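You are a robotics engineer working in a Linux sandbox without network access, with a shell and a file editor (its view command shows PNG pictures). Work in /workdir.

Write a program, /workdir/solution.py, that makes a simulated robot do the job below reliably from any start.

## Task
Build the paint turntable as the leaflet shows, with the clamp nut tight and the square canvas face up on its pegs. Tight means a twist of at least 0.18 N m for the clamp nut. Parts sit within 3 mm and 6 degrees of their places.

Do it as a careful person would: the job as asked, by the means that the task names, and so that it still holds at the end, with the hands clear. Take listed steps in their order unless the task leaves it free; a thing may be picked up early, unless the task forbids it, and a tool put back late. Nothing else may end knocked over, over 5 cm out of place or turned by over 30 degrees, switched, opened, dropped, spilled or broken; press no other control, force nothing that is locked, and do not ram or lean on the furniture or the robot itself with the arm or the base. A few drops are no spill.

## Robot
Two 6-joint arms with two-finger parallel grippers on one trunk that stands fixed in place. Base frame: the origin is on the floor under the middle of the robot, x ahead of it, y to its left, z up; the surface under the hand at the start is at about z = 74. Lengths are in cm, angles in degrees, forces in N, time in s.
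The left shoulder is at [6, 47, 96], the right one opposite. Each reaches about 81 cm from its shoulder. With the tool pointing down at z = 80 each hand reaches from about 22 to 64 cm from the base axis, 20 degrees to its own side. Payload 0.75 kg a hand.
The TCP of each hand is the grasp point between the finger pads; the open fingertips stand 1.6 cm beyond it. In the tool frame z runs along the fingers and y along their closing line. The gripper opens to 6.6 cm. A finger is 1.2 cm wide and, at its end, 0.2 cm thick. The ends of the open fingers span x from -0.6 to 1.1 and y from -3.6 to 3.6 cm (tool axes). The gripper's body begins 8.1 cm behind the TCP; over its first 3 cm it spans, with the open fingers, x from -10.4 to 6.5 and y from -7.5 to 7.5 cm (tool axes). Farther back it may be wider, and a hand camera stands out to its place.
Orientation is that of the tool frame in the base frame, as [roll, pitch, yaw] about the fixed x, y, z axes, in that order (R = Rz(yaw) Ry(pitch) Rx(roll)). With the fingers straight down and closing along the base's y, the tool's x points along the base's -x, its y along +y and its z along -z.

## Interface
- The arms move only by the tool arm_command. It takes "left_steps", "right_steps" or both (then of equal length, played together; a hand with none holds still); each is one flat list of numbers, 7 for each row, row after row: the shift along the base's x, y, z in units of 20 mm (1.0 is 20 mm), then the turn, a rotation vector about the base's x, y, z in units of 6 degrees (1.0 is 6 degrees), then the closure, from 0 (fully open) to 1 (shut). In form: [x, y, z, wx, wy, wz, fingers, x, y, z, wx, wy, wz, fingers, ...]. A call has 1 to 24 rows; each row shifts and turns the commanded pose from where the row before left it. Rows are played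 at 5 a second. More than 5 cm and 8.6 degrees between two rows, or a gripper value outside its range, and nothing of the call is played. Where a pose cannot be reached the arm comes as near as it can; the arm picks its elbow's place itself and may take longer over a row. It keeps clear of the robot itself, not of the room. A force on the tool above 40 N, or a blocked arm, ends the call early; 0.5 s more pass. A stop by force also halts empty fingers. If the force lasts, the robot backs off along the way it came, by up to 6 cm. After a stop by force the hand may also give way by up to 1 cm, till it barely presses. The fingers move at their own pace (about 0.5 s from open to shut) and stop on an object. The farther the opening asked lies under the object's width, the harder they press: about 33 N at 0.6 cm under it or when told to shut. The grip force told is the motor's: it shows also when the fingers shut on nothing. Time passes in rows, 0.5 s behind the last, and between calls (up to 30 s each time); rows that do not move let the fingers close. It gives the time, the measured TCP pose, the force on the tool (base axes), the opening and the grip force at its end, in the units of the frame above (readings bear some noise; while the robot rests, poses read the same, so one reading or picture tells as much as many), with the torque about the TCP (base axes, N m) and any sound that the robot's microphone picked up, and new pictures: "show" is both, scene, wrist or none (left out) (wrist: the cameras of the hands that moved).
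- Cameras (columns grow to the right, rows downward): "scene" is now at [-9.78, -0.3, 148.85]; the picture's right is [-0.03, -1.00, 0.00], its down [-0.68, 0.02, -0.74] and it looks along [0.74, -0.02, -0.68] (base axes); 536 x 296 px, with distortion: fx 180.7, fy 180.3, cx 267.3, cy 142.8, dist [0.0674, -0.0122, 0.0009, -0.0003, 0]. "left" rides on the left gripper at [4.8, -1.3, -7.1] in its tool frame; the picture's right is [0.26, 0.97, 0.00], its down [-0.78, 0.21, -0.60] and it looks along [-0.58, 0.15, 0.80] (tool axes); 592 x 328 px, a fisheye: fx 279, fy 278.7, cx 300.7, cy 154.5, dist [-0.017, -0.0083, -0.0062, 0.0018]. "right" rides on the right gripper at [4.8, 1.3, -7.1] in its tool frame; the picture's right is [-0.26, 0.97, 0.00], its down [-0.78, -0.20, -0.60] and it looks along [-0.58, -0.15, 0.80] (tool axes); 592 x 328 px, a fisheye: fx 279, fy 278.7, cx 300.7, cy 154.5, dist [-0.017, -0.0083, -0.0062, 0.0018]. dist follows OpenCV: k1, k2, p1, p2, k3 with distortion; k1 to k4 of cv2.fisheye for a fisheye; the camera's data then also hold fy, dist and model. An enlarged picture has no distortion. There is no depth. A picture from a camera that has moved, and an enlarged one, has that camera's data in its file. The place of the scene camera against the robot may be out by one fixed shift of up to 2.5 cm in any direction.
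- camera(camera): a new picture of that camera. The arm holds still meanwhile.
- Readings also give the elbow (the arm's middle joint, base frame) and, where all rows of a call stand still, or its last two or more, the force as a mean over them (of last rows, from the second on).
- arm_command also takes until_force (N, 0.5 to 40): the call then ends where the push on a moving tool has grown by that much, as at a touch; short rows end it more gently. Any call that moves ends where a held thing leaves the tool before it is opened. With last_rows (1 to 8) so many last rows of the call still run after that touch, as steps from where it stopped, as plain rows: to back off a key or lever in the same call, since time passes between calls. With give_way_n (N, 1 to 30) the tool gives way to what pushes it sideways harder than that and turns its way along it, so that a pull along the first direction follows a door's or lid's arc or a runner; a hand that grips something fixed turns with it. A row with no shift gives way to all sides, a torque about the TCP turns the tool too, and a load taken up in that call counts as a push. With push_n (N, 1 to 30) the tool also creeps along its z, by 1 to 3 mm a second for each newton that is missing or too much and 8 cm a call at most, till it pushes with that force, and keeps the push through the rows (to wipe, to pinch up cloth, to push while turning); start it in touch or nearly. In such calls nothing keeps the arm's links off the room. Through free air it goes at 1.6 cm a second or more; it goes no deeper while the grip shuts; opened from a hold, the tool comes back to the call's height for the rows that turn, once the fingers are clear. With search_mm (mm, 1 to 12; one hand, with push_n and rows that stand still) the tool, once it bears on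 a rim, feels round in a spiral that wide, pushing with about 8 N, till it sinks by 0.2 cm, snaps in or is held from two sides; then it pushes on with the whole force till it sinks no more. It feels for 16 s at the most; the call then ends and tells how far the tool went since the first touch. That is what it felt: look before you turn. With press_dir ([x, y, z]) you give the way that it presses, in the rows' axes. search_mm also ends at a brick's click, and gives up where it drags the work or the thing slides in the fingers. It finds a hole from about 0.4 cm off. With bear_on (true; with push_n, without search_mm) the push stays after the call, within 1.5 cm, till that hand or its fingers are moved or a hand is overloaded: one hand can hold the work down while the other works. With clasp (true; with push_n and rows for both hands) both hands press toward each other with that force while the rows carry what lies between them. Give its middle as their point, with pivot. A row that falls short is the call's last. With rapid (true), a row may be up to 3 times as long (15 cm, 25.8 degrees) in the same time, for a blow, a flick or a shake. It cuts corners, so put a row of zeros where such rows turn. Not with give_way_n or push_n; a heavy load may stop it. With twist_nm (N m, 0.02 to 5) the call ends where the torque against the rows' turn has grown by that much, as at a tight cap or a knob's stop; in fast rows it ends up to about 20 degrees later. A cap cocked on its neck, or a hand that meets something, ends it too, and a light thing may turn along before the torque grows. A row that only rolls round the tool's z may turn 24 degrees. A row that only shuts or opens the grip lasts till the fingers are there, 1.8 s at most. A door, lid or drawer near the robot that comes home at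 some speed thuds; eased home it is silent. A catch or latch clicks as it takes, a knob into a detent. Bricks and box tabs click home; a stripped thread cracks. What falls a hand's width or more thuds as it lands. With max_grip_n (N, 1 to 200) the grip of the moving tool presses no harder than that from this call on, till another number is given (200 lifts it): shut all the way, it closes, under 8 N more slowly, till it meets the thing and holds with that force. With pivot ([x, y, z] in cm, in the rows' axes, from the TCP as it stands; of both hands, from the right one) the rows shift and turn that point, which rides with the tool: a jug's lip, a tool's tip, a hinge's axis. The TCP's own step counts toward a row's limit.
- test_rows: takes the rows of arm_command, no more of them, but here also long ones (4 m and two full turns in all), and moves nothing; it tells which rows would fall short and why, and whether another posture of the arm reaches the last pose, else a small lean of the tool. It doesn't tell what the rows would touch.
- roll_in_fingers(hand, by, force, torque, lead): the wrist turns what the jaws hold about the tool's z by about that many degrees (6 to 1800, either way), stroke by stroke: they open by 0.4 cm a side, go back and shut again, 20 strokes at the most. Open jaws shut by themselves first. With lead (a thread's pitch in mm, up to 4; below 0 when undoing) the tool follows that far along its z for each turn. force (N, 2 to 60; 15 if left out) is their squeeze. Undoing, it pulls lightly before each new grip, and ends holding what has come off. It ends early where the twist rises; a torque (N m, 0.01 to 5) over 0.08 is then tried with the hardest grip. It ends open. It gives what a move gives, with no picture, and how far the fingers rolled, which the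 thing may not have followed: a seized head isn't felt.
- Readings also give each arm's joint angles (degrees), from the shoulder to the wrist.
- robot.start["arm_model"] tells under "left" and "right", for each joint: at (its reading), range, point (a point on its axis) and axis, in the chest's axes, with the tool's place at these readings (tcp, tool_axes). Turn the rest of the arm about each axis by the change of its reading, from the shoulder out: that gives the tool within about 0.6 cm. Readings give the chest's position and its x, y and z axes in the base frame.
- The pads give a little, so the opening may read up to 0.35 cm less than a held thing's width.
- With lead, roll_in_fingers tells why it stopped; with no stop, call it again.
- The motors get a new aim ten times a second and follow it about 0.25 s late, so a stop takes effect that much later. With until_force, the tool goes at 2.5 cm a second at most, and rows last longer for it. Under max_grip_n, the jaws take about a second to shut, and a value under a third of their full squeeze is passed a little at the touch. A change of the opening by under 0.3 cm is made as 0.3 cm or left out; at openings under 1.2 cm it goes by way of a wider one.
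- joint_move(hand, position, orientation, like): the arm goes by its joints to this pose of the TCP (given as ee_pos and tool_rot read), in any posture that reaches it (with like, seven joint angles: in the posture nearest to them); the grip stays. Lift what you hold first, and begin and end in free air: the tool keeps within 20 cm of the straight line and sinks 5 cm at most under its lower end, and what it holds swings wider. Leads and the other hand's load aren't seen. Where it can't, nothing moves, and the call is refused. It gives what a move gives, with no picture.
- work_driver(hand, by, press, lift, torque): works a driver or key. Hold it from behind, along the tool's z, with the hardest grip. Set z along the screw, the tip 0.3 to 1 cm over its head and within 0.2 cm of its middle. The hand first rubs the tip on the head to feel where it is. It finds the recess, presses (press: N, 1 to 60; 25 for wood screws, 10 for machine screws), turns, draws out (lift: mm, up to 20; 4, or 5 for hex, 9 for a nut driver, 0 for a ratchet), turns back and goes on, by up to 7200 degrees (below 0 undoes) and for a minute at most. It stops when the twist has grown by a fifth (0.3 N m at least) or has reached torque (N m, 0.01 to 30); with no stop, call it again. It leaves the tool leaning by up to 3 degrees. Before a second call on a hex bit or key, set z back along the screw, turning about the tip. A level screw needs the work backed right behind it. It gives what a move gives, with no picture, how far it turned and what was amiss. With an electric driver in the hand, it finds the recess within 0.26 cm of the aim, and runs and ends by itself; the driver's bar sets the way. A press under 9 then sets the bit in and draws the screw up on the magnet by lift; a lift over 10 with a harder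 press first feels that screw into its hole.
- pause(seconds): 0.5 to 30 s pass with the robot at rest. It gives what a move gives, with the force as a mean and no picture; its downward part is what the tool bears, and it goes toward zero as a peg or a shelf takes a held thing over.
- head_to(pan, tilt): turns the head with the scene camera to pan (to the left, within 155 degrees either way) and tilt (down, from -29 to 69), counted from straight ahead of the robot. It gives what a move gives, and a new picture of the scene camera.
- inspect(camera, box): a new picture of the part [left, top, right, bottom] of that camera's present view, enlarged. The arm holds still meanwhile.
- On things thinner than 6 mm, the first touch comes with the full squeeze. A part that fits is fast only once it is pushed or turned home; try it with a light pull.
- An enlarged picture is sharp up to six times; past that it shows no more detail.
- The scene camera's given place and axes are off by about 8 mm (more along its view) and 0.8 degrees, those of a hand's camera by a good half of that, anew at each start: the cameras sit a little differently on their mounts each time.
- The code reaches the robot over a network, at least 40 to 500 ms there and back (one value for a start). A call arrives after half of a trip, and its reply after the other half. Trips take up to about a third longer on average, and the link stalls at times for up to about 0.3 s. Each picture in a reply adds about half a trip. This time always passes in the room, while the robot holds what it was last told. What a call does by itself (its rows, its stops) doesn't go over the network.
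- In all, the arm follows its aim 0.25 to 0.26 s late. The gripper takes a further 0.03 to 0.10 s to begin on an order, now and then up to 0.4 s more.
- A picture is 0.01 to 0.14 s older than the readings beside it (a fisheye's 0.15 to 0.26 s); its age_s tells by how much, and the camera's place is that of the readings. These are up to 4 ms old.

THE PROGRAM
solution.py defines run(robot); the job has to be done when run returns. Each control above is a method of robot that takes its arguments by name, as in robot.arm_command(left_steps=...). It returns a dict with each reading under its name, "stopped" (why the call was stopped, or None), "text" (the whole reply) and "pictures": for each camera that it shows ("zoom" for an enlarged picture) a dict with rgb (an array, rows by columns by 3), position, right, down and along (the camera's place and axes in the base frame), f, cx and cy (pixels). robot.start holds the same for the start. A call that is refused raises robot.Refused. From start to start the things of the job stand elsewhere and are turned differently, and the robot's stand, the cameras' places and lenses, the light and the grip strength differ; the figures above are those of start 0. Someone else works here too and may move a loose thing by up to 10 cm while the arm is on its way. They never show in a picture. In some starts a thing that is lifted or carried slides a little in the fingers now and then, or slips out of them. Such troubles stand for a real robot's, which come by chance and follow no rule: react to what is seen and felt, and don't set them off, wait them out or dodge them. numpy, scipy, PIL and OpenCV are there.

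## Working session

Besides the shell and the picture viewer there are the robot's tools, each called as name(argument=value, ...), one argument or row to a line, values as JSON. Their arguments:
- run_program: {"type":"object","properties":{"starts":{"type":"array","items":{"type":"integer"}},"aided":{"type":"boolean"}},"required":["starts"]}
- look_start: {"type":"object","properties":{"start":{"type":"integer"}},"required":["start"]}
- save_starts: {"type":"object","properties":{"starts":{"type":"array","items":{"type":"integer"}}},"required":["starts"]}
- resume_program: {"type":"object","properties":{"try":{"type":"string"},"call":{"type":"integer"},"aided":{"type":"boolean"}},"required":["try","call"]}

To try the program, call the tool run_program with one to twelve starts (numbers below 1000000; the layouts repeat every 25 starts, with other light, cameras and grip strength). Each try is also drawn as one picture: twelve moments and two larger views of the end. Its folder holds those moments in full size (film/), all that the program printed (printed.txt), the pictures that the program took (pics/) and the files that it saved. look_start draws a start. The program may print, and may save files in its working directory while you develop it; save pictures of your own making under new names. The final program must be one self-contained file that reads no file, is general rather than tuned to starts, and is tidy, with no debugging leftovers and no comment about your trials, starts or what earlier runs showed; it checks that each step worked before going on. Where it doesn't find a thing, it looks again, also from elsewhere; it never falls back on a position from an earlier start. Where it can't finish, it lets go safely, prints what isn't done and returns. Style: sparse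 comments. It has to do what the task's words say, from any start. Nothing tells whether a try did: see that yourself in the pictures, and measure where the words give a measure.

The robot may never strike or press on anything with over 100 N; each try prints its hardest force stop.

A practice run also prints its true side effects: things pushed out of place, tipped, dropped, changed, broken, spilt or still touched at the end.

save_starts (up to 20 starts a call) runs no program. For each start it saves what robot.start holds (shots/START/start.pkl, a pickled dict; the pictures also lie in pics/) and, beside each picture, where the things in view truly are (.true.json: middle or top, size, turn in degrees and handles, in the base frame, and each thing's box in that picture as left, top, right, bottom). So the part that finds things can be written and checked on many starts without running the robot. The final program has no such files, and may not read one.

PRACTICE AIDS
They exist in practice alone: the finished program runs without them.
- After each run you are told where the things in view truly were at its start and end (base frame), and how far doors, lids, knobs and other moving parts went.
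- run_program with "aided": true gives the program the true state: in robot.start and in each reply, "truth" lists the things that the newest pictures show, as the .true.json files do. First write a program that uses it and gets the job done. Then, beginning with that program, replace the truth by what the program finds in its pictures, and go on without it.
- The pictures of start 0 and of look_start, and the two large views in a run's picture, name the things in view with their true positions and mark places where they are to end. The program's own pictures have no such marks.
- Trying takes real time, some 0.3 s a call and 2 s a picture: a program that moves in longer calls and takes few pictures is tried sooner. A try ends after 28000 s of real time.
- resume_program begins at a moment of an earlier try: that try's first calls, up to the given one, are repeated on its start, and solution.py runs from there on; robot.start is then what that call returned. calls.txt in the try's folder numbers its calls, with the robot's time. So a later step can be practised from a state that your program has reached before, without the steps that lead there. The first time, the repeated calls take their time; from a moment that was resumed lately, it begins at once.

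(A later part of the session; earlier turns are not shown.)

View /workdir/runs/075_start61/film.png

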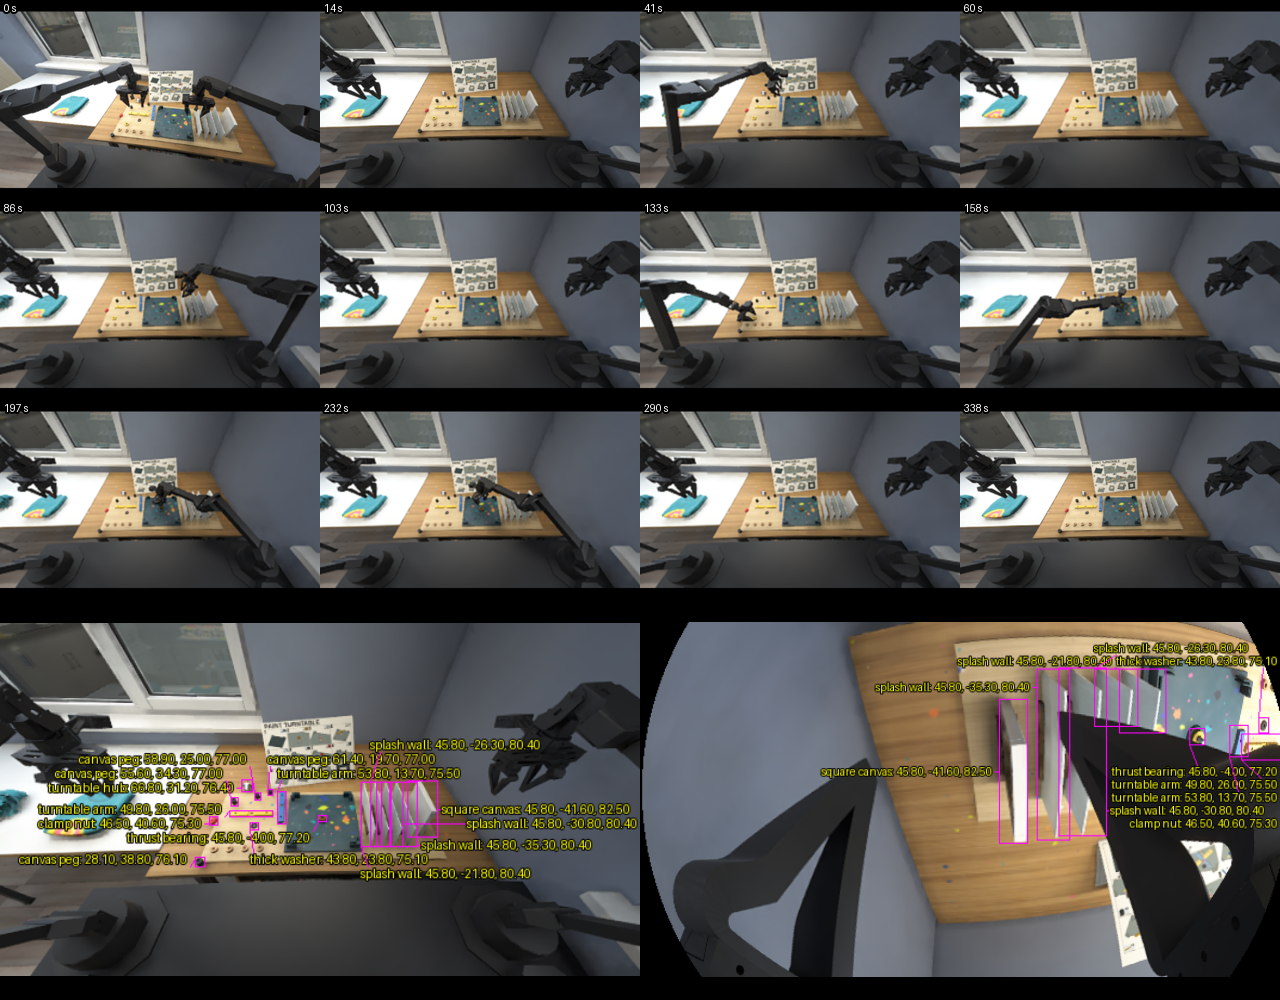

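```bash
cd /workdir && cat src/c_models.py
```

```text
# ---------------------------------------------------------------- the kit's parts and the gripper

PLATE, POST, BOSS, HUB_SEAT, SPINDLE, SLOT = 1.2, 4.0, 1.8, 2.8, 4.6, 12.8


def post_model():
    cheeks = [Hull([np.r_[(u, SLOT + side * v)[::way], z] for u in (9.8, 12.2)
                    for v, z in ((0.59, PLATE), (0.59, POST), (0.385, POST), (0.18, POST - 0.2), (0.18, PLATE))], True)
              for side in (-1, 1) for way in (-1, 1)]
    return Solid([Block((12.21, 12.21, PLATE), (13.39, 13.39, POST))] + cheeks, step=0.25)


def finger_corners(gap, side):
    blade = [(-0.306, 0, 1.7), (0.7, 0, 1.7), (-0.289, 0.181, 1.7), (0.683, 0.181, 1.7),
             (-2.342, 0.567, -4), (1.3, 0.567, -4), (1.825, 2.694, -4), (-1.5, 2.694, -4)]
    root = [(x, u, z) for x, z in ((1.5, -3.5), (2.1, -4.0), (2.2, -8), (-3.3, -8), (-2.3, -3.8)) for u in (0.5, 2.9)]
    return [(np.array(piece) + [0, gap / 2 - 0.01, 0]) * [1, side, 1] for piece in (blade, root)]


class Fingers(Solid):
    """Both fingers in the tool's frame; only the blades' clean edges count as outline."""

    def __init__(self, gap):
        super().__init__([Hull(finger_corners(gap, side)[0]) for side in (-1, 1)], step=0.07)

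    def edges(self, eye):
        found = super().edges(eye)
        return found[(found[:, 2] > -1.8) | ((found[:, 0] < 0) & (found[:, 2] > -3.9))]


PLATE_MODEL = Solid([Block((-14.47, -14.47, 0.3), (14.47, 14.47, PLATE - 0.03))], step=0.25)
SPINDLE_MODEL = Solid([Round(PLATE, 1.66, 2.2), Round(1.66, BOSS, 2.2, 2.06), Round(BOSS, 4.4, 0.6), Round(4.4, SPINDLE, 0.6, 0.46)], step=0.12)
POST_MODEL = post_model()
BASE = Group([(PLATE_MODEL, pose()), (SPINDLE_MODEL, pose())] + [(POST_MODEL, spin(k * np.pi / 2)) for k in range(4)])


FINE_STEP = 0.09
ARM_HALF, ARM_HEIGHT, PEG_HOLE, PIN, SHOULDER = 8.8, 1.2, 6.4, 1.05, 3.28
FLANGE, SQUARE, STUD = 2.5, 3.65, 5.3
WALL_HALF, WALL_HEIGHT, CANVAS_HALF, CANVAS_HEIGHT = 11.95, 11.0, 7.6, 1.66


def square(half, z):
    return loop([(half, half, z), (half, -half, z), (-half, -half, z), (-half, half, z)], FINE_STEP)


def ring_model(height, radius, bevel, bore, chamfer):
    rims = [circle(EZ * z, r, 0.05) for z, r in ((chamfer, bore), (height - chamfer, bore), (height, bore + chamfer))]
    body = Round(0, height - bevel, radius, radius, bore, chamfer)
    return Solid([body, Round(height - bevel, height, radius, radius - bevel, bore + chamfer)], rims, 0.07)


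def arm_model(z0, z1):
    ends = [Block((side * 1.24, -1.2, 0), (side * ARM_HALF, 1.2, ARM_HEIGHT - 0.02)) for side in (-1, 1)]
    holes = [circle([x, 0, z], 0.416, FINE_STEP) for x in (-PEG_HOLE, PEG_HOLE) for z in (0, ARM_HEIGHT - 0.02)]
    return Solid(ends + [Block((-1.24, -1.2, z0), (1.24, 1.2, z1))], holes + [square(0.63, z0), square(0.63, z1)], 0.2)


BEARING_MODEL = ring_model(1.0, 1.6, 0.07, 0.635, 0.105)
WASHER_MODEL = ring_model(0.49, 1.4, 0.05, 0.43, 0.06)
NUT_MODEL = Solid([Round(0, 1.3, 1.572, 1.572, 0.43, 0.01)], [circle(EZ * z, 0.43, 0.04) for z in (0, 1.3)], 0.07)
HUB_MODEL = Solid([Round(0, 1.95, 1.5), Round(1.95, FLANGE, 2.4), Round(SQUARE, 5.13, 0.375), Round(5.13, STUD, 0.375, 0.26)],
                  step=FINE_STEP)
SQUARE_MODEL = Solid([Hull([(x * half, y * half, z) for half, z in ((0.6, FLANGE), (0.6, 3.53), (0.49, SQUARE))
                            for x in (-1, 1) for y in (-1, 1)], True)], step=0.05)
PEG_MODEL = Solid([Round(0, PIN, 0.38), Round(PIN, SHOULDER, 1.15), Round(SHOULDER, 3.76, 0.4), Round(3.76, 4.3, 0.4, 0.15)],
                  step=FINE_STEP)
YELLOW_MODEL, BLUE_MODEL = arm_model(0, 0.575), arm_model(0.605, ARM_HEIGHT - 0.02)
WALL_MODEL = Solid([Block((-WALL_HALF, -0.15, 0), (WALL_HALF, 0.15, WALL_HEIGHT))], step=0.3)
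CANVAS_MODEL = Solid([Block((-CANVAS_HALF, -CANVAS_HALF, 0), (CANVAS_HALF, CANVAS_HALF, CANVAS_HEIGHT))],
                     [square(5.2, 0)[::3]], 0.3)
BOARD_MODEL = Solid([Block((-17, -44, TABLE - BOARD), (17, 44, 0))], step=0.6)
LEAFLET_MODEL = Solid([Hull([(x, y, z) for x, z in ((0, 0), (14.4, 26.3), (14.4, 0)) for y in (-21.5, 21.5)])], step=0.7)
PLATFORM_MODEL = Solid([Block((-25, -61, 70), (17.8, 61, 83.4))])
TABLE_MODEL = Solid([Block((18, -150, 0), (150, 150, TABLE))])
SIDE_WALL_MODEL = Solid([Block((-150, -150, -50), (150, -59, 150))])
HOLDER_MODEL = Solid([Round(0, 1.2, 1.25)])
RACKED_WALLS = [pose([0, -17.9 - 4.5 * k, 0]) for k in range(4)]
RACKED_CANVAS = pose([0, -38.43, CANVAS_HALF], turn(-EX * np.pi / 2))
STATION = Group([(BASE, pose()), (BOARD_MODEL, pose()), (CANVAS_MODEL, RACKED_CANVAS)] + [(WALL_MODEL, T) for T in RACKED_WALLS])
COARSE_STATION = Group([(Solid(PLATE_MODEL.pieces, step=0.6), pose()), (BOARD_MODEL, pose()), (Solid(SPINDLE_MODEL.pieces, step=0.4), pose())]
                       + [(Solid([Block((9.8, 12.2, PLATE), (13.4, 13.4, POST)), Block((12.2, 9.8, PLATE), (13.4, 12.2, POST))], step=0.6),
                           spin(k * np.pi / 2)) for k in range(4)]
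                       + [(Solid(WALL_MODEL.pieces, step=1.5), T) for T in RACKED_WALLS])


def ramp(value, zero, one):
    return np.clip((value - zero) / (one - zero), 0, 1)


# Colours go by log ratios (red to green, blue to green, brightness to that of the wood) and by the glare that washes them out.
COLOURS = {
    "yellow": lambda r, b, light, glare: ramp(b - 0.28 * glare, -0.42, -0.6) * ramp(r + 0.1 * glare, -0.03, 0.05) * ramp(r, 0.55, 0.4),
    "blue": lambda r, b, light, glare: ramp(r - 0.05 * glare, -0.1, -0.22) * ramp(b + 0.25 * glare, 0.14, 0.26),
    "red": lambda r, b, light, glare: ramp(r, 0.3, 0.48) * ramp(b, -0.36, -0.2) * ramp(b, 0.3, 0.15),
    "dark": lambda r, b, light, glare: (ramp(r - b + 0.25 * (light + 0.6).clip(-1, 0), 0.34, 0.18) * ramp(r, -0.16, -0.07)
                                        * ramp(light, -0.15, -0.45)),
    "metal": lambda r, b, light, glare: (ramp(r - b + 0.15 * glare, 0.27, 0.13) * ramp(r, -0.15, -0.07)
                                         * (0.5 + 0.5 * ramp(light, -0.7, -0.3))),
}


FINGERTIP = np.array([0.2, 0, 1.7])
PAD = np.array([(x, 0, z) for z in np.linspace(0.3, 1.7, 15) for x in np.linspace(0.36 * z - 0.91, 0.88 - 0.105 * z, 9)])


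def grasp(lean, low, high, floor, along=0.0):
    """A tool pose in a part's frame: the pads bear between the heights low and high, the tips stay above floor."""
    R = tool_axes(0, lean * DEG)
    pad = PAD @ R.T
    z = max(floor - pad[:, 2].min(), (low + high) / 2 - pad[:, 2].mean())
    bearing = pad[np.abs(z + pad[:, 2] - (low + high) / 2) < (high - low) / 2]
    return pose([along - bearing[:, 0].mean(), 0, z], R)


class Kind:
    """A sort of part. Its origin is the middle of its underside as built in.

    It looks the same after 1/`fold` of a turn (0: after any), lies still at the tilts `rests`,
    and is held across `width` by any of `grasps`.
    """

    def __init__(self, name, solid, width, grasps, colour=None, fold=0, rests=(0,), count=1):
        self.name, self.solid, self.width, self.grasps = name, solid, width, grasps
        self.colour, self.fold, self.count = colour, fold, count
        self.middle = (solid.bounds.lo + solid.bounds.hi) / 2
        self.radius = solid.bounds.hi[0]
        self.long = self.radius > 5
        self.lever = (3, 3, 3) if colour else (0.7 * self.radius, 0.7 * self.radius, self.radius)
        self.cloud = solid.cloud(0.8)
        self.feet = np.outer([-1, 1], EX) * self.radius * (width < 1)
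        self.turns = [spin(a) for a in np.linspace(0, 2 * np.pi, fold or 24, endpoint=False)]
        headings = np.arange(0, 180, 5) if self.long else np.arange(0, 360, 20)
        self.rests = [turn(EZ * a * DEG) @ turn(EX * tilt * DEG) for tilt in rests for a in (headings if tilt or self.long else [0])]

    def nearest(self, goal, T):
        """Of the poses that look like goal, the one closest to T."""
        if not self.fold:
            return pose(goal[:3, 3], swing(T[:3, 2], goal[:3, 2]) @ T[:3, :3])
        return min((goal @ S for S in self.turns), key=lambda G: np.linalg.norm(offset(G, T)[3:]))


LEANS = range(-30, 51, 8)
ARM_GRASPS = [grasp(lean, 0, ARM_HEIGHT, 0.18, along) for lean in LEANS for along in (-4.5, -2.9, 2.9, 4.5)]
EDGE_GRASPS = [pose(CANVAS_HEIGHT / 2 * EZ, turn(EX * side * np.pi / 2)) @ grasp(lean, 5.6, 7.2, 0, along)
               for lean in range(-40, 41, 10) for along in (-2, 0, 2) for side in (-1, 1)]
BEARING = Kind("thrust bearing", BEARING_MODEL, 3.2, [grasp(lean, 0, 1.0, 0.18) for lean in LEANS], "yellow")
HUB = Kind("hub", HUB_MODEL, 4.8, [grasp(lean, 1.95, FLANGE, 0.5) for lean in range(-62, 71, 8)], "metal", rests=(0, 65.3, 127))
YELLOW = Kind("yellow arm", YELLOW_MODEL, 2.4, ARM_GRASPS, "yellow", 2)
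BLUE = Kind("blue arm", BLUE_MODEL, 2.4, ARM_GRASPS, "blue", 2)
WASHER = Kind("washer", WASHER_MODEL, 2.8, [grasp(lean, 0, 0.5, 0.06) for lean in LEANS], "dark")
NUT = Kind("clamp nut", NUT_MODEL, 3.2, [grasp(lean, 0, 1.3, 0.25) for lean in LEANS], "red")
PEG = Kind("peg", PEG_MODEL, 2.32, [grasp(lean, 1.4, SHOULDER, 1.4) for lean in range(-46, 100, 8)], "dark", rests=(0, 90), count=4)
CANVAS = Kind("canvas", CANVAS_MODEL, CANVAS_HEIGHT, EDGE_GRASPS, fold=4)
WALL = Kind("wall", WALL_MODEL, 0.3, [grasp(lean, 9.4, 10.8, 0, along) for lean in range(-32, 41, 8) for along in (-3, 0)],
            fold=2, count=4)
LOOSE = (BEARING, HUB, YELLOW, BLUE, WASHER, NUT, PEG)
SLANTING_GRASPS = {kind: [grasp(lean, 0, height, 0.05) for lean in range(54, 90, 3)]
                   for kind, height in ((BEARING, 1.0), (WASHER, 0.5), (NUT, 1.3))}


class Thing:
    """A part at a pose. A `stray` one hangs at its seat without being home."""

    def __init__(self, kind, T, score=1.0, stray=False):
        self.kind, self.T, self.score, self.stray = kind, T, score, stray

    @property
    def middle(self):
        return apply(self.T, self.kind.middle)


class Seat:
    """Where a part belongs, on the turntable or on the base.

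    So far above the seat the part catches on a rim unless it is in line (`rims`), is known to be in (`safe`), is best
    let go (`rest`) and may first touch (`entry`). It also finds its way in from anywhere in the box `mouth`.
    """

    def __init__(self, kind, T, rims, safe, rest=0.0, entry=None, turning=True, mouth=(0, 0, 0)):
        self.kind, self.T, self.turning, self.mouth = kind, T, turning, mouth
        self.rims, self.safe, self.rest, self.entry = rims, safe, rest, entry or rims[0]


BEARING_SEAT = Seat(BEARING, pose(EZ * BOSS), [2.8], 2.68, 2.3, turning=False)
HUB_PLACE = Seat(HUB, pose(EZ * HUB_SEAT), [1.8], 1.0, turning=False)
YELLOW_SEATS = [Seat(YELLOW, pose(EZ * FLANGE) @ spin(k * np.pi / 2), [1.15], 0.7, entry=2.8) for k in range(2)]
BLUE_SEAT = Seat(BLUE, pose(EZ * FLANGE) @ spin(np.pi / 2), [1.2, 0.58], 0.3, entry=2.2)
WASHER_SEAT = Seat(WASHER, pose(EZ * (FLANGE + ARM_HEIGHT)), [1.6], 1.25, 1.05, mouth=(0.1, 0.1, 1.6))
NUT_SEAT = Seat(NUT, pose(EZ * (FLANGE + ARM_HEIGHT + 0.5)), [1.1], 1.0, 0.6)
PEG_SEATS = [Seat(PEG, spin(k * np.pi / 2) @ pose([PEG_HOLE, 0, FLANGE + ARM_HEIGHT - PIN]), [PIN], 0.88, 0.25) for k in range(4)]
```

```bash
cd /workdir && cat src/e_arm.py src/f_hand.py
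```

```text
# ---------------------------------------------------------------- the arms

UPPER, FOREARM, HAND = np.array([5.955, 0, 30.0]), 30.0, 19.98
JOINT_LOW, JOINT_HIGH = np.array([[-170, -100, 15, -168, -100, -168], [170, 68, 170, 168, 120, 168]]) * DEG
STIFFNESS = np.array([67, 410, 350, 120, 57, 16]) * 100.0
OPENING = 6.6
FINE = (1, 1, 0.3, 3, 3, 3)


def about_y(a):
    return np.array([[np.cos(a), 0, np.sin(a)], [0, 1, 0], [-np.sin(a), 0, np.cos(a)]])


def about_z(a):
    return np.array([[np.cos(a), -np.sin(a), 0], [np.sin(a), np.cos(a), 0], [0, 0, 1]])


def forward(shoulder, q):
    upper = about_z(q[0]) @ about_y(q[1])
    fore = upper @ about_y(q[2])
    tool = fore @ about_z(q[3]) @ about_y(q[4]) @ about_z(q[5])
    return pose(shoulder + upper @ UPPER + fore[:, 2] * FOREARM + tool[:, 2] * HAND, tool)


def inverse(shoulder, T):
    wrist = T[:3, 3] - T[:3, 2] * HAND - shoulder
    upper, kink = np.linalg.norm(UPPER), np.arctan2(UPPER[0], UPPER[2])
    bend = np.arccos(np.clip((wrist @ wrist - upper ** 2 - FOREARM ** 2) / (2 * upper * FOREARM), -1, 1))
    lift = (np.arctan2(np.hypot(*wrist[:2]), wrist[2]) - kink
            - np.arctan2(FOREARM * np.sin(bend), upper + FOREARM * np.cos(bend)))
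    M = (about_z(heading(wrist)) @ about_y(lift + bend + kink)).T @ T[:3, :3]
    roll, pitch, twist = np.arctan2(M[1, 2], M[0, 2]), np.arccos(np.clip(M[2, 2], -1, 1)), np.arctan2(M[2, 1], -M[2, 0])
    return np.array([heading(wrist), lift, bend + kink, roll, pitch, twist])


def jacobian(shoulder, q, point=(0, 0, 0)):
    """How a point of the tool shifts and how the tool turns with each joint."""
    T, waist = forward(shoulder, q), about_z(q[0])
    fore = waist @ about_y(q[1] + q[2]) @ about_z(q[3])
    axes = np.array([EZ, waist[:, 1], waist[:, 1], fore[:, 2], fore[:, 1], T[:3, 2]])
    centres = [shoulder, shoulder, elbow(shoulder, q)] + [apply(T, -HAND * EZ)] * 3
    return np.vstack([np.cross(axes, apply(T, point) - centres).T, axes.T])


def elbow(shoulder, q):
    return shoulder + about_z(q[0]) @ about_y(q[1]) @ UPPER


def between(A, B, step=3.0, turn_step=6 * DEG):
    """Poses along the straight way from A to B, without A."""
    way = offset(B, A)
    n = int(max(np.linalg.norm(way[:3]) / step, np.linalg.norm(way[3:]) / turn_step)) + 1
    return [nudged(A, way * k / n) for k in range(1, n + 1)]


class Friction:
    """Learns by how many degrees the command has to lead each joint.

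    The state holds the command's lasting offset (6) and passing twist (3), and for each joint a passing bias,
    its sag per N m of weight, and its friction band either way, at rest and per N m.
    """

    PASSING = np.array([0.22, 0.22, 0.22, 0.06, 0.15, 0.15, 0.15, 0.15, 0.15])
    SCATTER = np.array([0.07, 0.11, 0.18, 0.22, 0.2, 0.22])

    def __init__(self, shoulder):
        self.shoulder = shoulder
        sag, band, loaded = [0, 0.15, 0.08, 0.26, 0.54, 0], [0.06, 0.39, 0.24, 0.08, 0.12, 0.08], [0, 0.055, 0.025, 0, 0.1, 0]
        self.state = np.r_[np.zeros(15), sag, band, loaded]
        self.cov = np.diag(np.r_[np.full(6, 0.4), self.PASSING, 0.15 * self.state[15:]] ** 2)

    def terms(self, q, way):
        weight = 0.125 * jacobian(self.shoulder, q, -14 * EZ)[2]
        weight[1] -= 0.09 * (about_y(q[1]) @ UPPER)[0]
        J = jacobian(self.shoulder, q)
        back = np.linalg.solve(J.T @ J + 1e-3 * np.eye(6), J.T)
        twist = back[:, 3:] @ forward(self.shoulder, q)[:3, :3]
        way = np.diag(np.broadcast_to(way, 6))
        return np.hstack([back[:, :3] / DEG, twist, twist, np.eye(6), np.diag(weight), way, way * np.abs(weight)])

    def lead(self, q, way):
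        return self.terms(q, way) @ self.state * DEG

    def fade(self, travel):
        kept = np.ones(len(self.state))
        kept[6:15] = np.exp(-np.repeat([0.23, 0.04], [3, 6]) - 0.1 * travel / DEG)
        self.state, self.cov = self.state * kept, self.cov * np.outer(kept, kept)
        self.cov[6:15, 6:15] += np.diag((1 - kept[6:15] ** 2) * self.PASSING ** 2)

    def lose_track(self):
        self.cov[:6, :6] += 0.6 ** 2 * np.eye(6)

    def learn(self, q, way, short):
        """`short` tells how far each joint fell short of its goal q. What falls far short counts for little."""
        short = short / DEG
        went = np.where(way != 0, way, -np.sign(short) * (np.abs(short) > self.SCATTER))
        rows, used = self.terms(q, went), went != 0
        surprise = (short + (self.terms(q, way) - rows) @ self.state)[used]
        spread = rows[used] @ self.cov @ rows[used].T + np.diag(self.SCATTER[used] ** 2)
        spread += np.diag(np.maximum(surprise ** 2 / 6 - np.diag(spread), 0))
        gain = self.cov @ rows[used].T @ np.linalg.inv(spread)
        self.state, self.cov = self.state + gain @ surprise, self.cov - gain @ rows[used] @ self.cov


class Arm:
    """One arm, moved in true poses: `zero` holds what its joint readings lack of the truth."""

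    def __init__(self, robot, name):
        self.robot, self.name, self.side = robot, name, 1 if name == "left" else -1
        self.shoulder = np.array([6.0, 47 * self.side, robot.start["chest position"][2]])
        self.zero, self.friction = np.zeros(6), Friction(self.shoulder)
        self.closure, self.squeeze = 0.0, 200
        self.take(robot.start)
        self.aim = self.led(self.read, 0)

    def take(self, reply):
        """Blends the rounded readings into one set of joint angles."""
        told = {key[len(self.name) + 1:]: value for key, value in reply.items() if key.startswith(self.name + "_")}
        self.told = pose(told["ee_pos"], Rotation.from_euler("xyz", told["tool_rot"], degrees=True).as_matrix())
        q = np.delete(told["joint angles"], 2) * DEG * np.where([1, 0, 0, 1, 0, 1], -self.side, 1)
        weight = np.repeat([1 / 0.012, 1 / (0.05 * DEG)], 3)
        J = jacobian(self.shoulder, q) * weight[:, None]
        miss = offset(self.told, forward(self.shoulder, q)) * weight
        self.read = q + np.linalg.solve(J.T @ J + np.eye(6) / (0.03 * DEG) ** 2, J.T @ miss)
        self.gap, self.grip_force, self.reply = told["finger_gap"], told["gripper_force"], reply

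    @property
    def T(self):
        return forward(self.shoulder, self.read + self.zero)

    def joints(self, T):
        return inverse(self.shoulder, T) - self.zero

    def strain(self, q):
        """0 for an easy posture, over 1 for one that is out of reach."""
        room = np.minimum(q - JOINT_LOW, JOINT_HIGH - q).min() / DEG
        return max(max(55 - q[2] / DEG, 0) ** 2 / 24 ** 2, (20 - room) / 18, (35 - q[4] / DEG) / 21)

    def led(self, q, way):
        """The commanded pose that brings the joints to q when they come the given way."""
        return forward(self.shoulder, q + self.friction.lead(q, way))

    def play(self, aims, **options):
        """Sends the commanded pose through `aims`."""
        poses = [self.aim]
        for aim in aims:
            poses += between(poses[-1], aim, 4.8, 8.4 * DEG)
        rows = [np.r_[offset(b, a) / ([2] * 3 + [6 * DEG] * 3), self.closure] for a, b in zip(poses, poses[1:])]
        for k in range(0, len(rows), 24):
            steps = [float(v) for v in np.concatenate(rows[k:k + 24])]
            self.take(self.robot.arm_command(**{self.name + "_steps": steps}, max_grip_n=self.squeeze, **options))
            if self.reply["stopped"]:
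                self.aim = self.led(self.read, 0)
                self.friction.lose_track()
                raise Trouble(f"the {self.name} arm was stopped: {self.reply['stopped']}")
        self.aim = poses[-1]

    def follow(self, path, free=True):
        """Moves through joint angles, leading each joint by its friction, and eases off at the end."""
        aims, way = [], np.zeros(6)
        self.friction.fade(np.abs(np.array(path) - self.read).max())
        for q, last in zip(path, [self.read] + path):
            way = np.where(np.abs(q - last) > 0.02 * DEG, np.sign(q - last), way)
            aims.append(self.led(q, way))
        self.play(aims + aims[-1:] * 2 + [self.led(path[-1], 0)])
        if free:
            self.friction.learn(path[-1], way, path[-1] - self.read)

    def go(self, *stops, step=3.0, free=True):
        poses = [self.T]
        for T in stops:
            poses += between(poses[-1], T, step)
        path = [self.joints(T) for T in poses[1:]]
        if (np.array(path) < JOINT_LOW + 3 * DEG).any() or (np.array(path) > JOINT_HIGH).any():
            raise Trouble(f"the {self.name} arm cannot reach that far")
        self.follow(path, free)

    def error(self, T, point, weight):
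        return offset(T @ pose(point), self.T @ pose(point)) * weight

    def inch(self, T, point=(0, 0, 0), weight=FINE, free=True, sinking=False):
        """A small move with those joints that gain more than their stick-slip spoils."""
        J = jacobian(self.shoulder, self.read + self.zero, point) * np.array(weight)[:, None]
        scatter = np.array([0.08, 0.1 * (not sinking), 0.14, 0.12, 0.12, 0.12]) * DEG
        error, options = self.error(T, point, weight), []
        for used in list(itertools.product((0, 1), repeat=6))[1:]:
            K = J * used
            step = np.linalg.solve(K.T @ K + 1e-2 * np.eye(6), K.T @ error)
            options.append((((K @ step - error) ** 2).sum() + ((K * scatter) ** 2).sum(), step))
        self.follow([self.read + min(options, key=first)[1]], free)

    def lean_on(self, T, force, point):
        """Moves a point of the tool toward its place in T while it exerts a force, and stays under load."""
        J = jacobian(self.shoulder, self.read + self.zero, point)
        step = np.linalg.solve(J, self.error(T, point, 1)) + J[:3].T @ force / STIFFNESS
        self.play([self.led(self.read + step, np.clip(step / (0.15 * DEG), -1, 1))] * 3)

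    def settle(self, T, within=0.06, point=(0, 0, 0), weight=FINE, tries=7, free=True):
        for _ in range(tries):
            miss = np.linalg.norm(self.error(T, point, weight))
            if miss < within:
                return True
            self.go(T, free=free) if miss > 0.5 else self.inch(T, point, weight, free)
        return False

    def fingers(self, gap, squeeze=200):
        self.closure, self.squeeze = float(np.clip(1 - gap / OPENING, 0, 1)), squeeze
        self.play([self.aim] * 3)

    def rest(self, seconds=0.5):
        self.take(self.robot.pause(seconds=seconds))


def filled(a, b, step):
    """Points all over the faces of a box."""
    axes = [np.linspace(lo, hi, int(np.ceil((hi - lo) / step)) + 1) for lo, hi in zip(a, b)]
    points = np.array(list(itertools.product(*axes)))
    return points[(np.isclose(points, a) | np.isclose(points, b)).any(1)]


HAND_BOXES = [((-3.2, -7.5, -11.1), (2.4, 7.5, -8.1)), ((-10.5, -2.3, -13.5), (-6, 2.3, -8.1)),
              ((3.2, -2.8, -9.5), (6.5, 2.8, -6.3)), ((-6, -2.5, -16), (3, 2.5, -11.1))]
HAND_POINTS = np.vstack([filled(a, b, 1.9) for a, b in HAND_BOXES])
PALM_MODEL = Solid([Block(a, b) for a, b in HAND_BOXES] + [Round(-24, -16, 4)])
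FOREARM_MODEL = Solid([Round(0, FOREARM, 3.5)])
HAND_MODEL = Solid(PALM_MODEL.pieces + [Block((-3, -6, -8), (2.2, 6, -1))])


class Hand(Arm):
    """An arm with its camera and its load."""

    def __init__(self, robot, name):
        super().__init__(robot, name)
        self.mount, self.held = np.eye(4), None
        self.lens = View(robot.start["pictures"][name])
        self.lens.T = inv(self.told) @ self.lens.T

    def snap(self, box=None):
        """A picture with the camera's pose in the tool's frame."""
        if box is None:
            view = View(self.robot.camera(camera=self.name)["pictures"][self.name])
        else:
            view = View(self.robot.inspect(camera=self.name, box=[int(v) for v in box])["pictures"]["zoom"])
        view.T = self.mount @ inv(self.told) @ view.T
        return view

    def look(self, around=None):
        """A picture, enlarged round given points if any. The fingers are blanked out, except in its copy `whole`."""
        box = None
        if around is not None:
            uv = self.lens.pixels(apply(inv(self.T @ self.mount), around))
            half = np.clip(np.ptp(uv, axis=0).max() / 2 + 15, 60, self.lens.height / 2)
            middle = np.clip((uv.min(0) + uv.max(0)) / 2, half, np.array([self.lens.width, self.lens.height]) - half)
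            box = np.r_[middle - half, middle + half]
        view = self.snap(box)
        mask = np.zeros_like(view.blind)
        for corners in finger_corners(self.gap, -1) + finger_corners(self.gap, 1):
            points = apply(inv(view.T), np.vstack([np.linspace(a, b, 12) for a, b in itertools.combinations(corners, 2)]))
            uv = view.project(points[points[:, 2] > 0.3]).clip(-4000, 4000)
            cv2.fillConvexPoly(mask, cv2.convexHull(np.rint(uv).astype(np.int32)), 1)
        view.T = self.T @ view.T
        view.whole = copy.copy(view)
        view.maps, view.blind = {}, view.blind | cv2.dilate(mask, np.ones((int(view.f[0] / 130) * 2 + 1,) * 2, np.uint8))
        return view

    def find_mount(self):
        """Finds where the camera truly sits by the fingers in its pictures."""
        views, left = [], (self.lens.width - self.lens.height) // 2
        for gap in (2.6, 4.6, OPENING):
            self.fingers(gap)
            self.rest()
            views.append(self.snap([left, 0, left + self.lens.height, self.lens.height]))
            views[-1].body = Fingers(self.gap)
        starts = search(views[1], views[1].body, [np.eye(4)], lattice(0.12, 1, 0.8, 1), 3, 6)
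        fit = max((Fit(views, None, T, [0.4] * 3 + [0.008] * 3, (8, 4), prior=np.eye(4)) for T in starts), key=lambda f: f.score)
        self.mount = inv(fit.T) @ self.mount
        return fit.score

    def shape(self, gap, tips=0.0):
        """Points on the gripper, each with the room it needs."""
        parts = [(HAND_POINTS, 0.6), (np.outer([-17, -20, -22], EZ), 4.0)]
        for blade, root in (finger_corners(gap, -1), finger_corners(gap, 1)):
            points = np.vstack([np.linspace(blade[a], blade[b], 12) for a, b in ((0, 4), (1, 5), (2, 7), (3, 6))])
            parts += [(points, tips + 0.08 * (1.7 - points[:, 2])), (root, 0.4)]
        return np.vstack([np.c_[points, np.broadcast_to(room, len(points))] for points, room in parts])

    def sweep(self, joints, shape):
        """The points of a shape and of the arm's links in each posture."""
        sets = []
        for q in joints:
            T = forward(self.shoulder, q + self.zero)
            knuckle = self.shoulder + about_z(q[0]) @ about_y(q[1]) @ (UPPER * EZ)
            links = np.vstack([np.linspace(apply(T, -HAND * EZ), elbow(self.shoulder, q + self.zero), 8), knuckle])
            sets.append(np.vstack([np.c_[apply(T, shape[:, :3]), shape[:, 3]], np.c_[links, np.full(9, 4.0)]]))
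        return np.array(sets)

    def load(self):
        """The held part, or nothing, as bodies in the room."""
        return [(self.held.kind.solid, self.T @ self.held.T)] if self.held else []

    def bodies(self, T, gap):
        return [(Solid([Hull(corners) for side in (-1, 1) for corners in finger_corners(gap, side)]), T), (PALM_MODEL, T)]

    def forearm(self):
        wrist = apply(self.T, -HAND * EZ)
        return FOREARM_MODEL, pose(wrist, swing(EZ, unit(elbow(self.shoulder, self.read + self.zero) - wrist)))

    def finger_bodies(self):
        return self.bodies(self.T, self.gap)[:1]

    def crooked(self):
        """Whether the fingers hold a loose part by its edges instead of its sides."""
        kind, closing = self.held.kind, self.held.T[1, :3]
        return kind in LOOSE and (self.gap > kind.width + 0.02 or np.hypot(closing[0] * kind.long, closing[2]) > 0.12)

    def gripping(self, width):
        return max(width - 0.5, 0.08) < self.gap < width + 0.9
```

```bash
cd /workdir && cat src/g_bench.py dev.py
```

```text
# ---------------------------------------------------------------- the workplace

def clearance(points, bodies):
    """For each set of points (x, y, z, room needed), how much more room than needed the bodies leave it."""
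    flat_points = points.reshape(-1, 4)
    least = np.full(len(flat_points), 4.0)
    columns = np.ascontiguousarray(flat_points.T)
    for solid, T in bodies:
        corners = apply(T, solid.bounds.corners)
        near = np.ones(len(least), bool)
        for k in range(3):
            near &= (columns[k] + columns[3] > corners[:, k].min() - 3) & (columns[k] - columns[3] < corners[:, k].max() + 3)
        if near.any():
            least[near] = np.minimum(least[near], solid.distance(apply(inv(T), flat_points[near, :3])) - flat_points[near, 3])
    return least.reshape(points.shape[:-1]).min(-1)


class Bench:
    """Knows where everything stands, and moves the hands clear of it."""

    def __init__(self, robot):
        self.robot = robot
        self.hands = self.left, self.right = Hand(robot, "left"), Hand(robot, "right")
        self.ground, self.anchor, self.leaflet, self.head, self.wide = None, None, None, np.eye(4), None
        self.things, self.ghosts, self.on_base, self.on_rotor, self.blunders = [], [], [], [], []
        self.rotor, self.leg = pose(EZ * HUB_SEAT), None

    @property
    def base(self):
        return self.ground.base

    def furniture(self):
        room = [(PLATFORM_MODEL, pose()), (TABLE_MODEL, pose())]
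        if self.ground:
            board = self.ground.board
            room += [(BOARD_MODEL, board), (SIDE_WALL_MODEL, board), (LEAFLET_MODEL, self.leaflet)]
            room += [(HOLDER_MODEL, board @ pose([-12.5, 23.5 + 5.5 * k, 0])) for k in range(4)]
        return room

    def fixed_parts(self):
        return BASE.members + [(thing.kind.solid, thing.T) for thing in self.on_base]

    def turning_parts(self):
        return [(thing.kind.solid, thing.T) for thing in self.on_rotor] + [(SQUARE_MODEL, pose())] * (len(self.on_rotor) == 1)

    def rotor_bodies(self, by=0.0):
        return [(solid, self.base @ self.rotor @ spin(by) @ T) for solid, T in self.turning_parts()]

    def fixed_bodies(self):
        return [(solid, self.base @ T) for solid, T in self.fixed_parts()]

    def standing(self):
        return self.furniture() + self.fixed_bodies()

    def lying(self, without=None):
        return [(thing.kind.solid, thing.T) for thing in self.things if thing is not without]

    def bodies(self, without=None):
        """All that a hand may run into."""
        return self.standing() + self.lying(without) + self.rotor_bodies() if self.ground else self.furniture()

    def other(self, hand):
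        return self.right if hand is self.left else self.left

    def room(self, hand, joints, shape, *groups):
        """For each group of bodies, the spare room round a hand and its forearm in each posture."""
        points = hand.sweep(joints, shape)
        return [clearance(points, bodies) for bodies in groups]

    def raised(self, hand, T, z):
        """Joint angles for T lifted to height z and drawn in as far as the reach demands."""
        T = shifted(T, EZ * max(z - T[2, 3], 0))
        wrist = apply(T, -HAND * EZ) - hand.shoulder
        spare = np.sqrt(max(58.8 ** 2 - wrist[2] ** 2, 100)) - np.hypot(*wrist[:2])
        return hand.joints(shifted(T, flat(heading(wrist)) * min(spare, 0)))

    def line(self, hand, a, b):
        way = offset(forward(hand.shoulder, b), forward(hand.shoulder, a))
        n = int(max(np.linalg.norm(way[:3]) / 3.2, np.linalg.norm(way[3:]) / (7 * DEG), np.abs(b - a).max() / (7 * DEG))) + 1
        return list(np.linspace(a, b, n + 1)[1:])

    def travel(self, hand, T, without=None):
        """Moves a hand to T by the lowest way that is clear."""
        goal, shape, other = hand.joints(T), hand.shape(hand.gap), self.other(hand)
        if hand.strain(goal) > 1:
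            raise Trouble(f"the {hand.name} hand cannot get there")
        if hand.held:
            cloud = apply(hand.held.T, hand.held.kind.cloud)
            shape = np.vstack([shape, np.c_[cloud, np.zeros(len(cloud))]])
        bodies = self.bodies(without) + [(HAND_MODEL, other.T)] + other.load()
        start, best = hand.T, None
        for rise in (None, 0, 3, 6, 10, 15, 21):
            stops = [] if rise is None else [self.raised(hand, S, max(start[2, 3], T[2, 3]) + rise) for S in (start, T)]
            stops = [hand.read] + stops + [goal]
            path = [q for a, b in zip(stops, stops[1:]) if np.abs(b - a).max() > 1e-6 for q in self.line(hand, a, b) + [b]]
            checked = [hand.read] + [q for a, b in zip([hand.read] + path, path) for q in ((a + b) / 2, b)]
            spare, = self.room(hand, checked, shape, bodies)
            places = np.array([forward(hand.shoulder, q)[:3, 3] for q in checked])
            needed = np.min([spare[k] + 0.2 * np.linalg.norm(places - places[k], axis=1) for k in (0, -1)], axis=0)
            lack = (np.minimum(needed, 1.6) - spare).max()
            if (np.array(checked) < JOINT_LOW).any() or (np.array(checked) > JOINT_HIGH).any():
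                continue
            if best is None or lack < best[0] - 0.1:
                best = lack, path, spare.min() - min(spare[0], spare[-1], 0.3)
            if lack < 0.25:
                break
        if best is None or best[2] < -0.25:
            raise Trouble(f"no clear way for the {hand.name} hand")
        if best[1]:
            hand.follow(best[1][:-1])

    def park(self, *hands):
        for hand in hands or self.hands:
            T = pose([27, hand.side * 46, 112], tool_axes(-hand.side * 8 * DEG, 0))
            if np.linalg.norm(offset(hand.T, T)[:3]) > 5:
                self.travel(hand, T)

    def overview(self, points=None):
        """A picture from the head, enlarged round given points if any."""
        if points is None:
            view = View(self.robot.camera(camera="scene")["pictures"]["scene"])
        else:
            uv = self.wide.pixels(apply(inv(self.head), points))
            box = np.r_[uv.min(0).clip(0), np.minimum(uv.max(0), [self.wide.width, self.wide.height])]
            view = View(self.robot.inspect(camera="scene", box=[int(v) for v in box])["pictures"]["zoom"])
        view.T = self.head @ view.T
        return view

    def find_station(self):
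        """Finds base, board, rack and leaflet from the head."""
        for hand in self.hands:
            hand.follow(self.line(hand, hand.read, self.raised(hand, hand.T, 108)))
        self.park()
        for pan, tilt in ((0, 46), (-12, 52), (12, 40)):
            self.wide = View(self.robot.head_to(pan=pan, tilt=tilt)["pictures"]["scene"])
            guess = bluest_square(self.wide)
            view = self.overview(apply(guess, Block((-20, -47, 0), (20, 47, 6)).corners))
            starts = search(view, STATION, [guess @ spin(a * DEG) for a in range(-8, 9, 2)], lattice(0.4, 3, 3, 2.1), 2, 4)
            fit = max((Fit([view], STATION, T, [2, 2, 2, 0.03, 0.03, 0.03], (6, 3, 3)) for T in starts), key=lambda f: f.score)
            if fit.score > 0.55:
                break
        else:
            raise Trouble("the base was not found")
        self.ground = Ground(level(fit.T, BOARD))
        self.head = self.base @ inv(fit.T) @ self.head
        view = self.overview()
        starts = search(view, LEAFLET_MODEL, [self.base @ pose([26, 0, TABLE - BOARD]) @ spin(a * DEG) for a in range(-24, 25, 3)],
                        lattice(1, 8, 22, 0), 1, 3)
        self.leaflet = max((Fit([view], LEAFLET_MODEL, T, [2, 2, 0.01, 0.001, 0.001, 0.1], (4, 3)) for T in starts),
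                           key=lambda f: f.score).T
        self.things = [Thing(WALL, self.base @ T) for T in RACKED_WALLS] + [Thing(CANVAS, self.base @ RACKED_CANVAS)]

    def find_mount(self, hand):
        """Shows the fingers to their camera before a bright background."""
        for place, yaw in (((-4, 30), 0), ((0, 22), 35), ((-8, 36), -20)):
            T = pose([*apply(self.base, [place[0], place[1] * hand.side, 0])[:2], 100], tool_axes(-hand.side * yaw * DEG, 0))
            self.travel(hand, forward(hand.shoulder, self.raised(hand, T, 100) + hand.zero))
            hand.mount = np.eye(4)
            if hand.find_mount() > 0.55:
                return
        raise Trouble(f"the {hand.name} hand's camera does not find the fingers")

    def sight_station(self, hand):
        """The station's pose in the tool's frame, looked for within all that the arm may be off."""
        view = hand.look()
        eye = pose(view.T[:3, 3])
        poses = [eye @ pose(R=turn(w)) @ inv(eye) @ self.base for w in lattice(3.5 * DEG, *[7.1 * DEG] * 3)[::2]]
        for halves in ((2, 2, 1), (6, 6, 3)):
            starts = search(view, COARSE_STATION, poses, lattice(1.0, *halves), 6, 5)
            fit = max((Fit([view], COARSE_STATION, T, [2, 2, 2, 0.1, 0.1, 0.1], (14, 6)) for T in starts), key=lambda f: f.score)
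            fit = Fit([view], STATION, fit.T, [2, 2, 2, 0.1, 0.1, 0.1], (5, 3))
            if fit.score > 0.55 and fit.count > 500:
                return inv(hand.T) @ fit.T
        return None

    def calibrate(self):
        """Finds what each joint's reading lacks, and the station's true place, from several views of it."""
        sightings = []
        for hand in self.hands:
            self.find_mount(hand)
            for back, aside, height, swivel, lean in ((20, 0, 100, 0, 5), (12, 10, 98, -45, 0), (12, -8, 98, 40, 20),
                                                      (32, 6, 100, -10, 25), (22, -16, 101, 35, 0)):
                way, reach = heading(self.base[:3, 3] - hand.shoulder), np.hypot(*(self.base[:3, 3] - hand.shoulder)[:2])
                place = self.base[:3, 3] - flat(way) * min(back, reach - 33) - flat(way + np.pi / 2) * aside * hand.side
                T = pose([*place[:2], height], tool_axes(way - hand.side * swivel * DEG, lean * DEG))
                self.travel(hand, forward(hand.shoulder, self.raised(hand, T, height) + hand.zero))
                seen = self.sight_station(hand)
                if seen is not None:
                    sightings.append((hand, hand.read, seen))
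                    self.adjust(sightings)
            if sum(sighting[0] is hand for sighting in sightings) < 3:
                raise Trouble(f"the {hand.name} hand's camera does not find the base")
            self.park(hand)

    def adjust(self, sightings):
        def misses(x):
            board = pose([x[0], x[1], BOARD], turn(EZ * x[2]))
            zeros = dict(zip(self.hands, x[3:].reshape(2, 6)))
            errors = [offset(forward(hand.shoulder, q + zeros[hand]) @ seen, board) / np.repeat([0.15, 0.25 * DEG], 3)
                      for hand, q, seen in sightings]
            return np.r_[np.concatenate(errors), x[3:] / (np.tile([1.5, 1.5, 1.5, 3, 3, 5], 2) * DEG), (x[:3] - start[:3]) / [3, 3, 0.03]]

        start = np.r_[self.base[:2, 3], heading(self.base[:3, 0]), self.left.zero, self.right.zero]
        x = least_squares(misses, start, loss="soft_l1", f_scale=2, x_scale="jac").x
        self.left.zero, self.right.zero = x[3:].reshape(2, 6)
        move = pose([x[0], x[1], BOARD], turn(EZ * x[2])) @ inv(self.base)
        self.ground, self.leaflet, self.head = Ground(move @ self.base), move @ self.leaflet, move @ self.head
        for thing in self.things:
            thing.T = move @ thing.T


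import glob, pickle, sys, json, os
_ns=globals()
for _f in sorted(glob.glob('/workdir/src/*.py')): exec(compile(open(_f).read(),_f,'exec'),_ns)
from tools.mont import mont
np.set_printoptions(precision=2,suppress=True,linewidth=200)
def draw(view,body,T,scale=1,screen=None,im=None,col=(0,255,0),gamma=0.7):
    if im is None:
        im=(255*(view.rgb[...,::-1]/255.)**gamma).astype(np.uint8); im=cv2.resize(np.ascontiguousarray(im),None,fx=scale,fy=scale,interpolation=cv2.INTER_CUBIC)
    if body is None: return im
    t=Trace(view,body,T,3,screen)
    if len(t.uv):
        m=t.misses(T,1.0)[1]
        for u,k in zip(t.uv,m):
            cv2.circle(im,tuple(int(v) for v in ((u+0.5)*scale-0.5)*16),12,col if k>0.3 else (0,0,255),-1,cv2.LINE_AA,4)
    return im
def loadpic(path):
    p=json.load(open(path[:-4]+'.json')); p['rgb']=np.ascontiguousarray(cv2.imread(path)[...,::-1]); return p
def readpose(r,h): return pose(r[h+'_ee_pos'],Rotation.from_euler('xyz',r[h+'_tool_rot'],degrees=True).as_matrix())
from scipy.spatial import cKDTree
def tune(make,x0,obs,sig,rounds=4,reaches=(6,3),sx=0.3,prior=None):
    """joint fit of model parameters x and the poses; obs=[[views],T,*extra]; make(x,*extra)->body"""
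    x=np.array(x0,float); x0=x.copy(); sig=np.asarray(sig,float)
    for it in range(rounds):
        A=np.diag(np.ones(len(x))/np.asarray(sx)**2); g=-A@(x-x0); sc=[]; memo={}
        def mk(k,ex):
            if (k,tuple(ex)) not in memo:
                xx=x.copy()
                if k>=0: xx[k]+=1e-4
                memo[k,tuple(ex)]=make(xx,*ex)
            return memo[k,tuple(ex)]
        def raw(b,eye): return np.vstack([p.edges(eye,b.step) for p in b.pieces]+b.marks)
        for o in obs:
            ex=o[2:] 
            for v in o[0]:
                if hasattr(v,'ex'): v.body=mk(-1,v.ex)
            F=Fit(o[0],mk(-1,getattr(o[0][0],'ex',ex)),o[1],sig,reaches[-1:] if it else reaches,prior=prior); o[1]=F.T; sc.append(F.score)
            Js=[];Ms=[];Ws=[]
            for v in o[0]:
                ex=getattr(v,'ex',ex)
                t=Trace(v,mk(-1,ex),F.T,reaches[0])
                if not len(t.uv): continue
                miss,match=t.misses(F.T,max(0.9,reaches[0]*0.5*0.6**it)); J=t.slopes(F.T); eye=apply(inv(F.T),v.T[:3,3])
                e0=raw(mk(-1,ex),eye); K=[]; i0=cKDTree(e0[:,:3]).query(t.local)[1]
                for k in range(len(x)):
                    e1=raw(mk(k,ex),eye)
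                    dd,i1=cKDTree(e1*[1,1,1,.01,.01,.01]).query(e0[i0]*[1,1,1,.01,.01,.01])
                    d=((v.pixels(apply(F.T,e1[i1,:3]))-t.uv)*t.normal).sum(1)*1e4
                    K.append(np.where(dd<2e-3,d,0))
                Js.append(np.c_[J,np.array(K).T]); Ms.append(miss); Ws.append(match)
            if not Js: continue
            J=np.vstack(Js); m=np.hstack(Ms); w=np.hstack(Ws)
            H=J.T@(J*w[:,None]); b=J.T@(w*m); H[:6,:6]+=np.diag(1/sig**2); b[:6]-=0 if prior is None else offset(F.T,prior)/sig**2
            S=H[6:,:6]@np.linalg.inv(H[:6,:6]); A+=H[6:,6:]-S@H[:6,6:]; g+=b[6:]-S@b[:6]
        x=x+np.linalg.solve(A,g)
    print('x',np.round(x,3).tolist(),'\nsd',np.round(np.sqrt(np.diag(np.linalg.inv(A))),3).tolist(),'\nscore',np.mean(sc))
    return x

import time
class Spy:
    """counts calls; keeps the latest truth"""
    def __init__(self,robot,n=0): self._r=robot; self.n=n; self.start=robot.start; self.Refused=robot.Refused; self.clock=robot.start.get('clock',0); self.truth=robot.start.get('truth',[]); self.log=[]
    def __getattr__(self,k):
        f=getattr(self._r,k)
        def g(**kw):
            r=f(**kw); self.n+=1; self.clock=r.get('clock',self.clock); self.truth=r.get('truth',self.truth)
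            if 'left_ee_pos' in r or 'right_ee_pos' in r: self.log.append((k,kw,{a:b for a,b in r.items() if a not in('pictures','truth')}))
            if r.get('stopped'): print('   STOP',self.n,r['stopped'])
            if 'sound' in r and r['sound']: print('   SOUND',self.n,r['sound'])
            return r
        return g
def _named(): return {k:v for k,v in _ns.items() if k.isupper() and isinstance(v,(Kind,Solid,Group,Seat))}
class _P(pickle.Pickler):
    def persistent_id(s,o):
        if isinstance(o,Spy): return 'ROBOT'
        if isinstance(o,(Kind,Solid,Group,Seat)): return next((k for k,v in _named().items() if v is o),None)
class _U(pickle.Unpickler):
    def persistent_load(s,k): return s.spy if k=='ROBOT' else _ns[k]
def save(b,tag):
    b.last_view=b.last_wide=None
    _P(open(f'state_{tag}.pkl','wb')).dump((b.robot.n,b))
    print('## checkpoint',tag,'call',b.robot.n,'clock',b.robot.clock)
def restore(robot,path,cls=None):
    u=_U(open(path,'rb')); u.spy=Spy(robot); u.spy.n,b=u.load()
    if b.robot is None:
        b.robot=u.spy
        for h in b.hands: h.robot=u.spy
        b.things=[Thing(WALL, b.base @ T) for T in RACKED_WALLS] + [Thing(CANVAS, b.base @ RACKED_CANVAS)]
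    if not hasattr(b,'anchor'): b.anchor=b.ground.board
    for v in [b.wide]+[h.lens for h in b.hands]: v.screen=None
    if cls:
        fresh=cls(u.spy) if 'left' in robot.start.get('pictures',{}) and 0 else None
        b.__class__=cls
    return b
def show(x): return np.round(np.asarray(x)*[1,1,1,57.3,57.3,57.3],2)
def watch(cls,name,fmt):
    f=getattr(cls,name)
    def g(self,*a,**k):
        t=time.time(); r=f(self,*a,**k); print('  ',name,fmt(self,a,r),'%.1fs'%(time.time()-t)); return r
    setattr(cls,name,g)

def truth_of(b,name):
    return [(t['centre'],t['yaw'],t['tilt']) for t in b.robot.truth if name in t['name']]
def keep(view,tag,*bodies,scale=1):
    im=draw(view,None,None,scale)
    for s,T in bodies: draw(getattr(view,'whole',view),s,T,scale,im=im)
    cv2.imwrite(f'dbg_{tag}.jpg',im)
def keep(view,tag,*bodies,scale=1):
    w=copy.copy(getattr(view,'whole',view)); w.maps={}; w.whole=None; w.screen=getattr(w,'screen',None)
    im=draw(view,None,None,scale)
    for s,T in bodies: draw(w,s,T,scale,im=im)
    cv2.imwrite(f'dbg_{tag}.jpg',im); w.tone=None; w.body=None; w.screen=None
    pickle.dump((w.__dict__,[T for s,T in bodies]),open(f'view_{tag}.pkl','wb'))
def loadview(path):
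    d,Ts=pickle.load(open(path,'rb')); v=View.__new__(View); v.__dict__.update(d)
    v.tone=cv2.GaussianBlur(np.float32(255)*(v.rgb.astype(np.float32)/255)**np.float32(0.7),(0,0),0.8); v.whole=v; v.screen=None
    return v,Ts
class _Fake:
    start={}; Refused=Exception
def offline(path,cls=None): return restore(_Fake(),path,cls)
```

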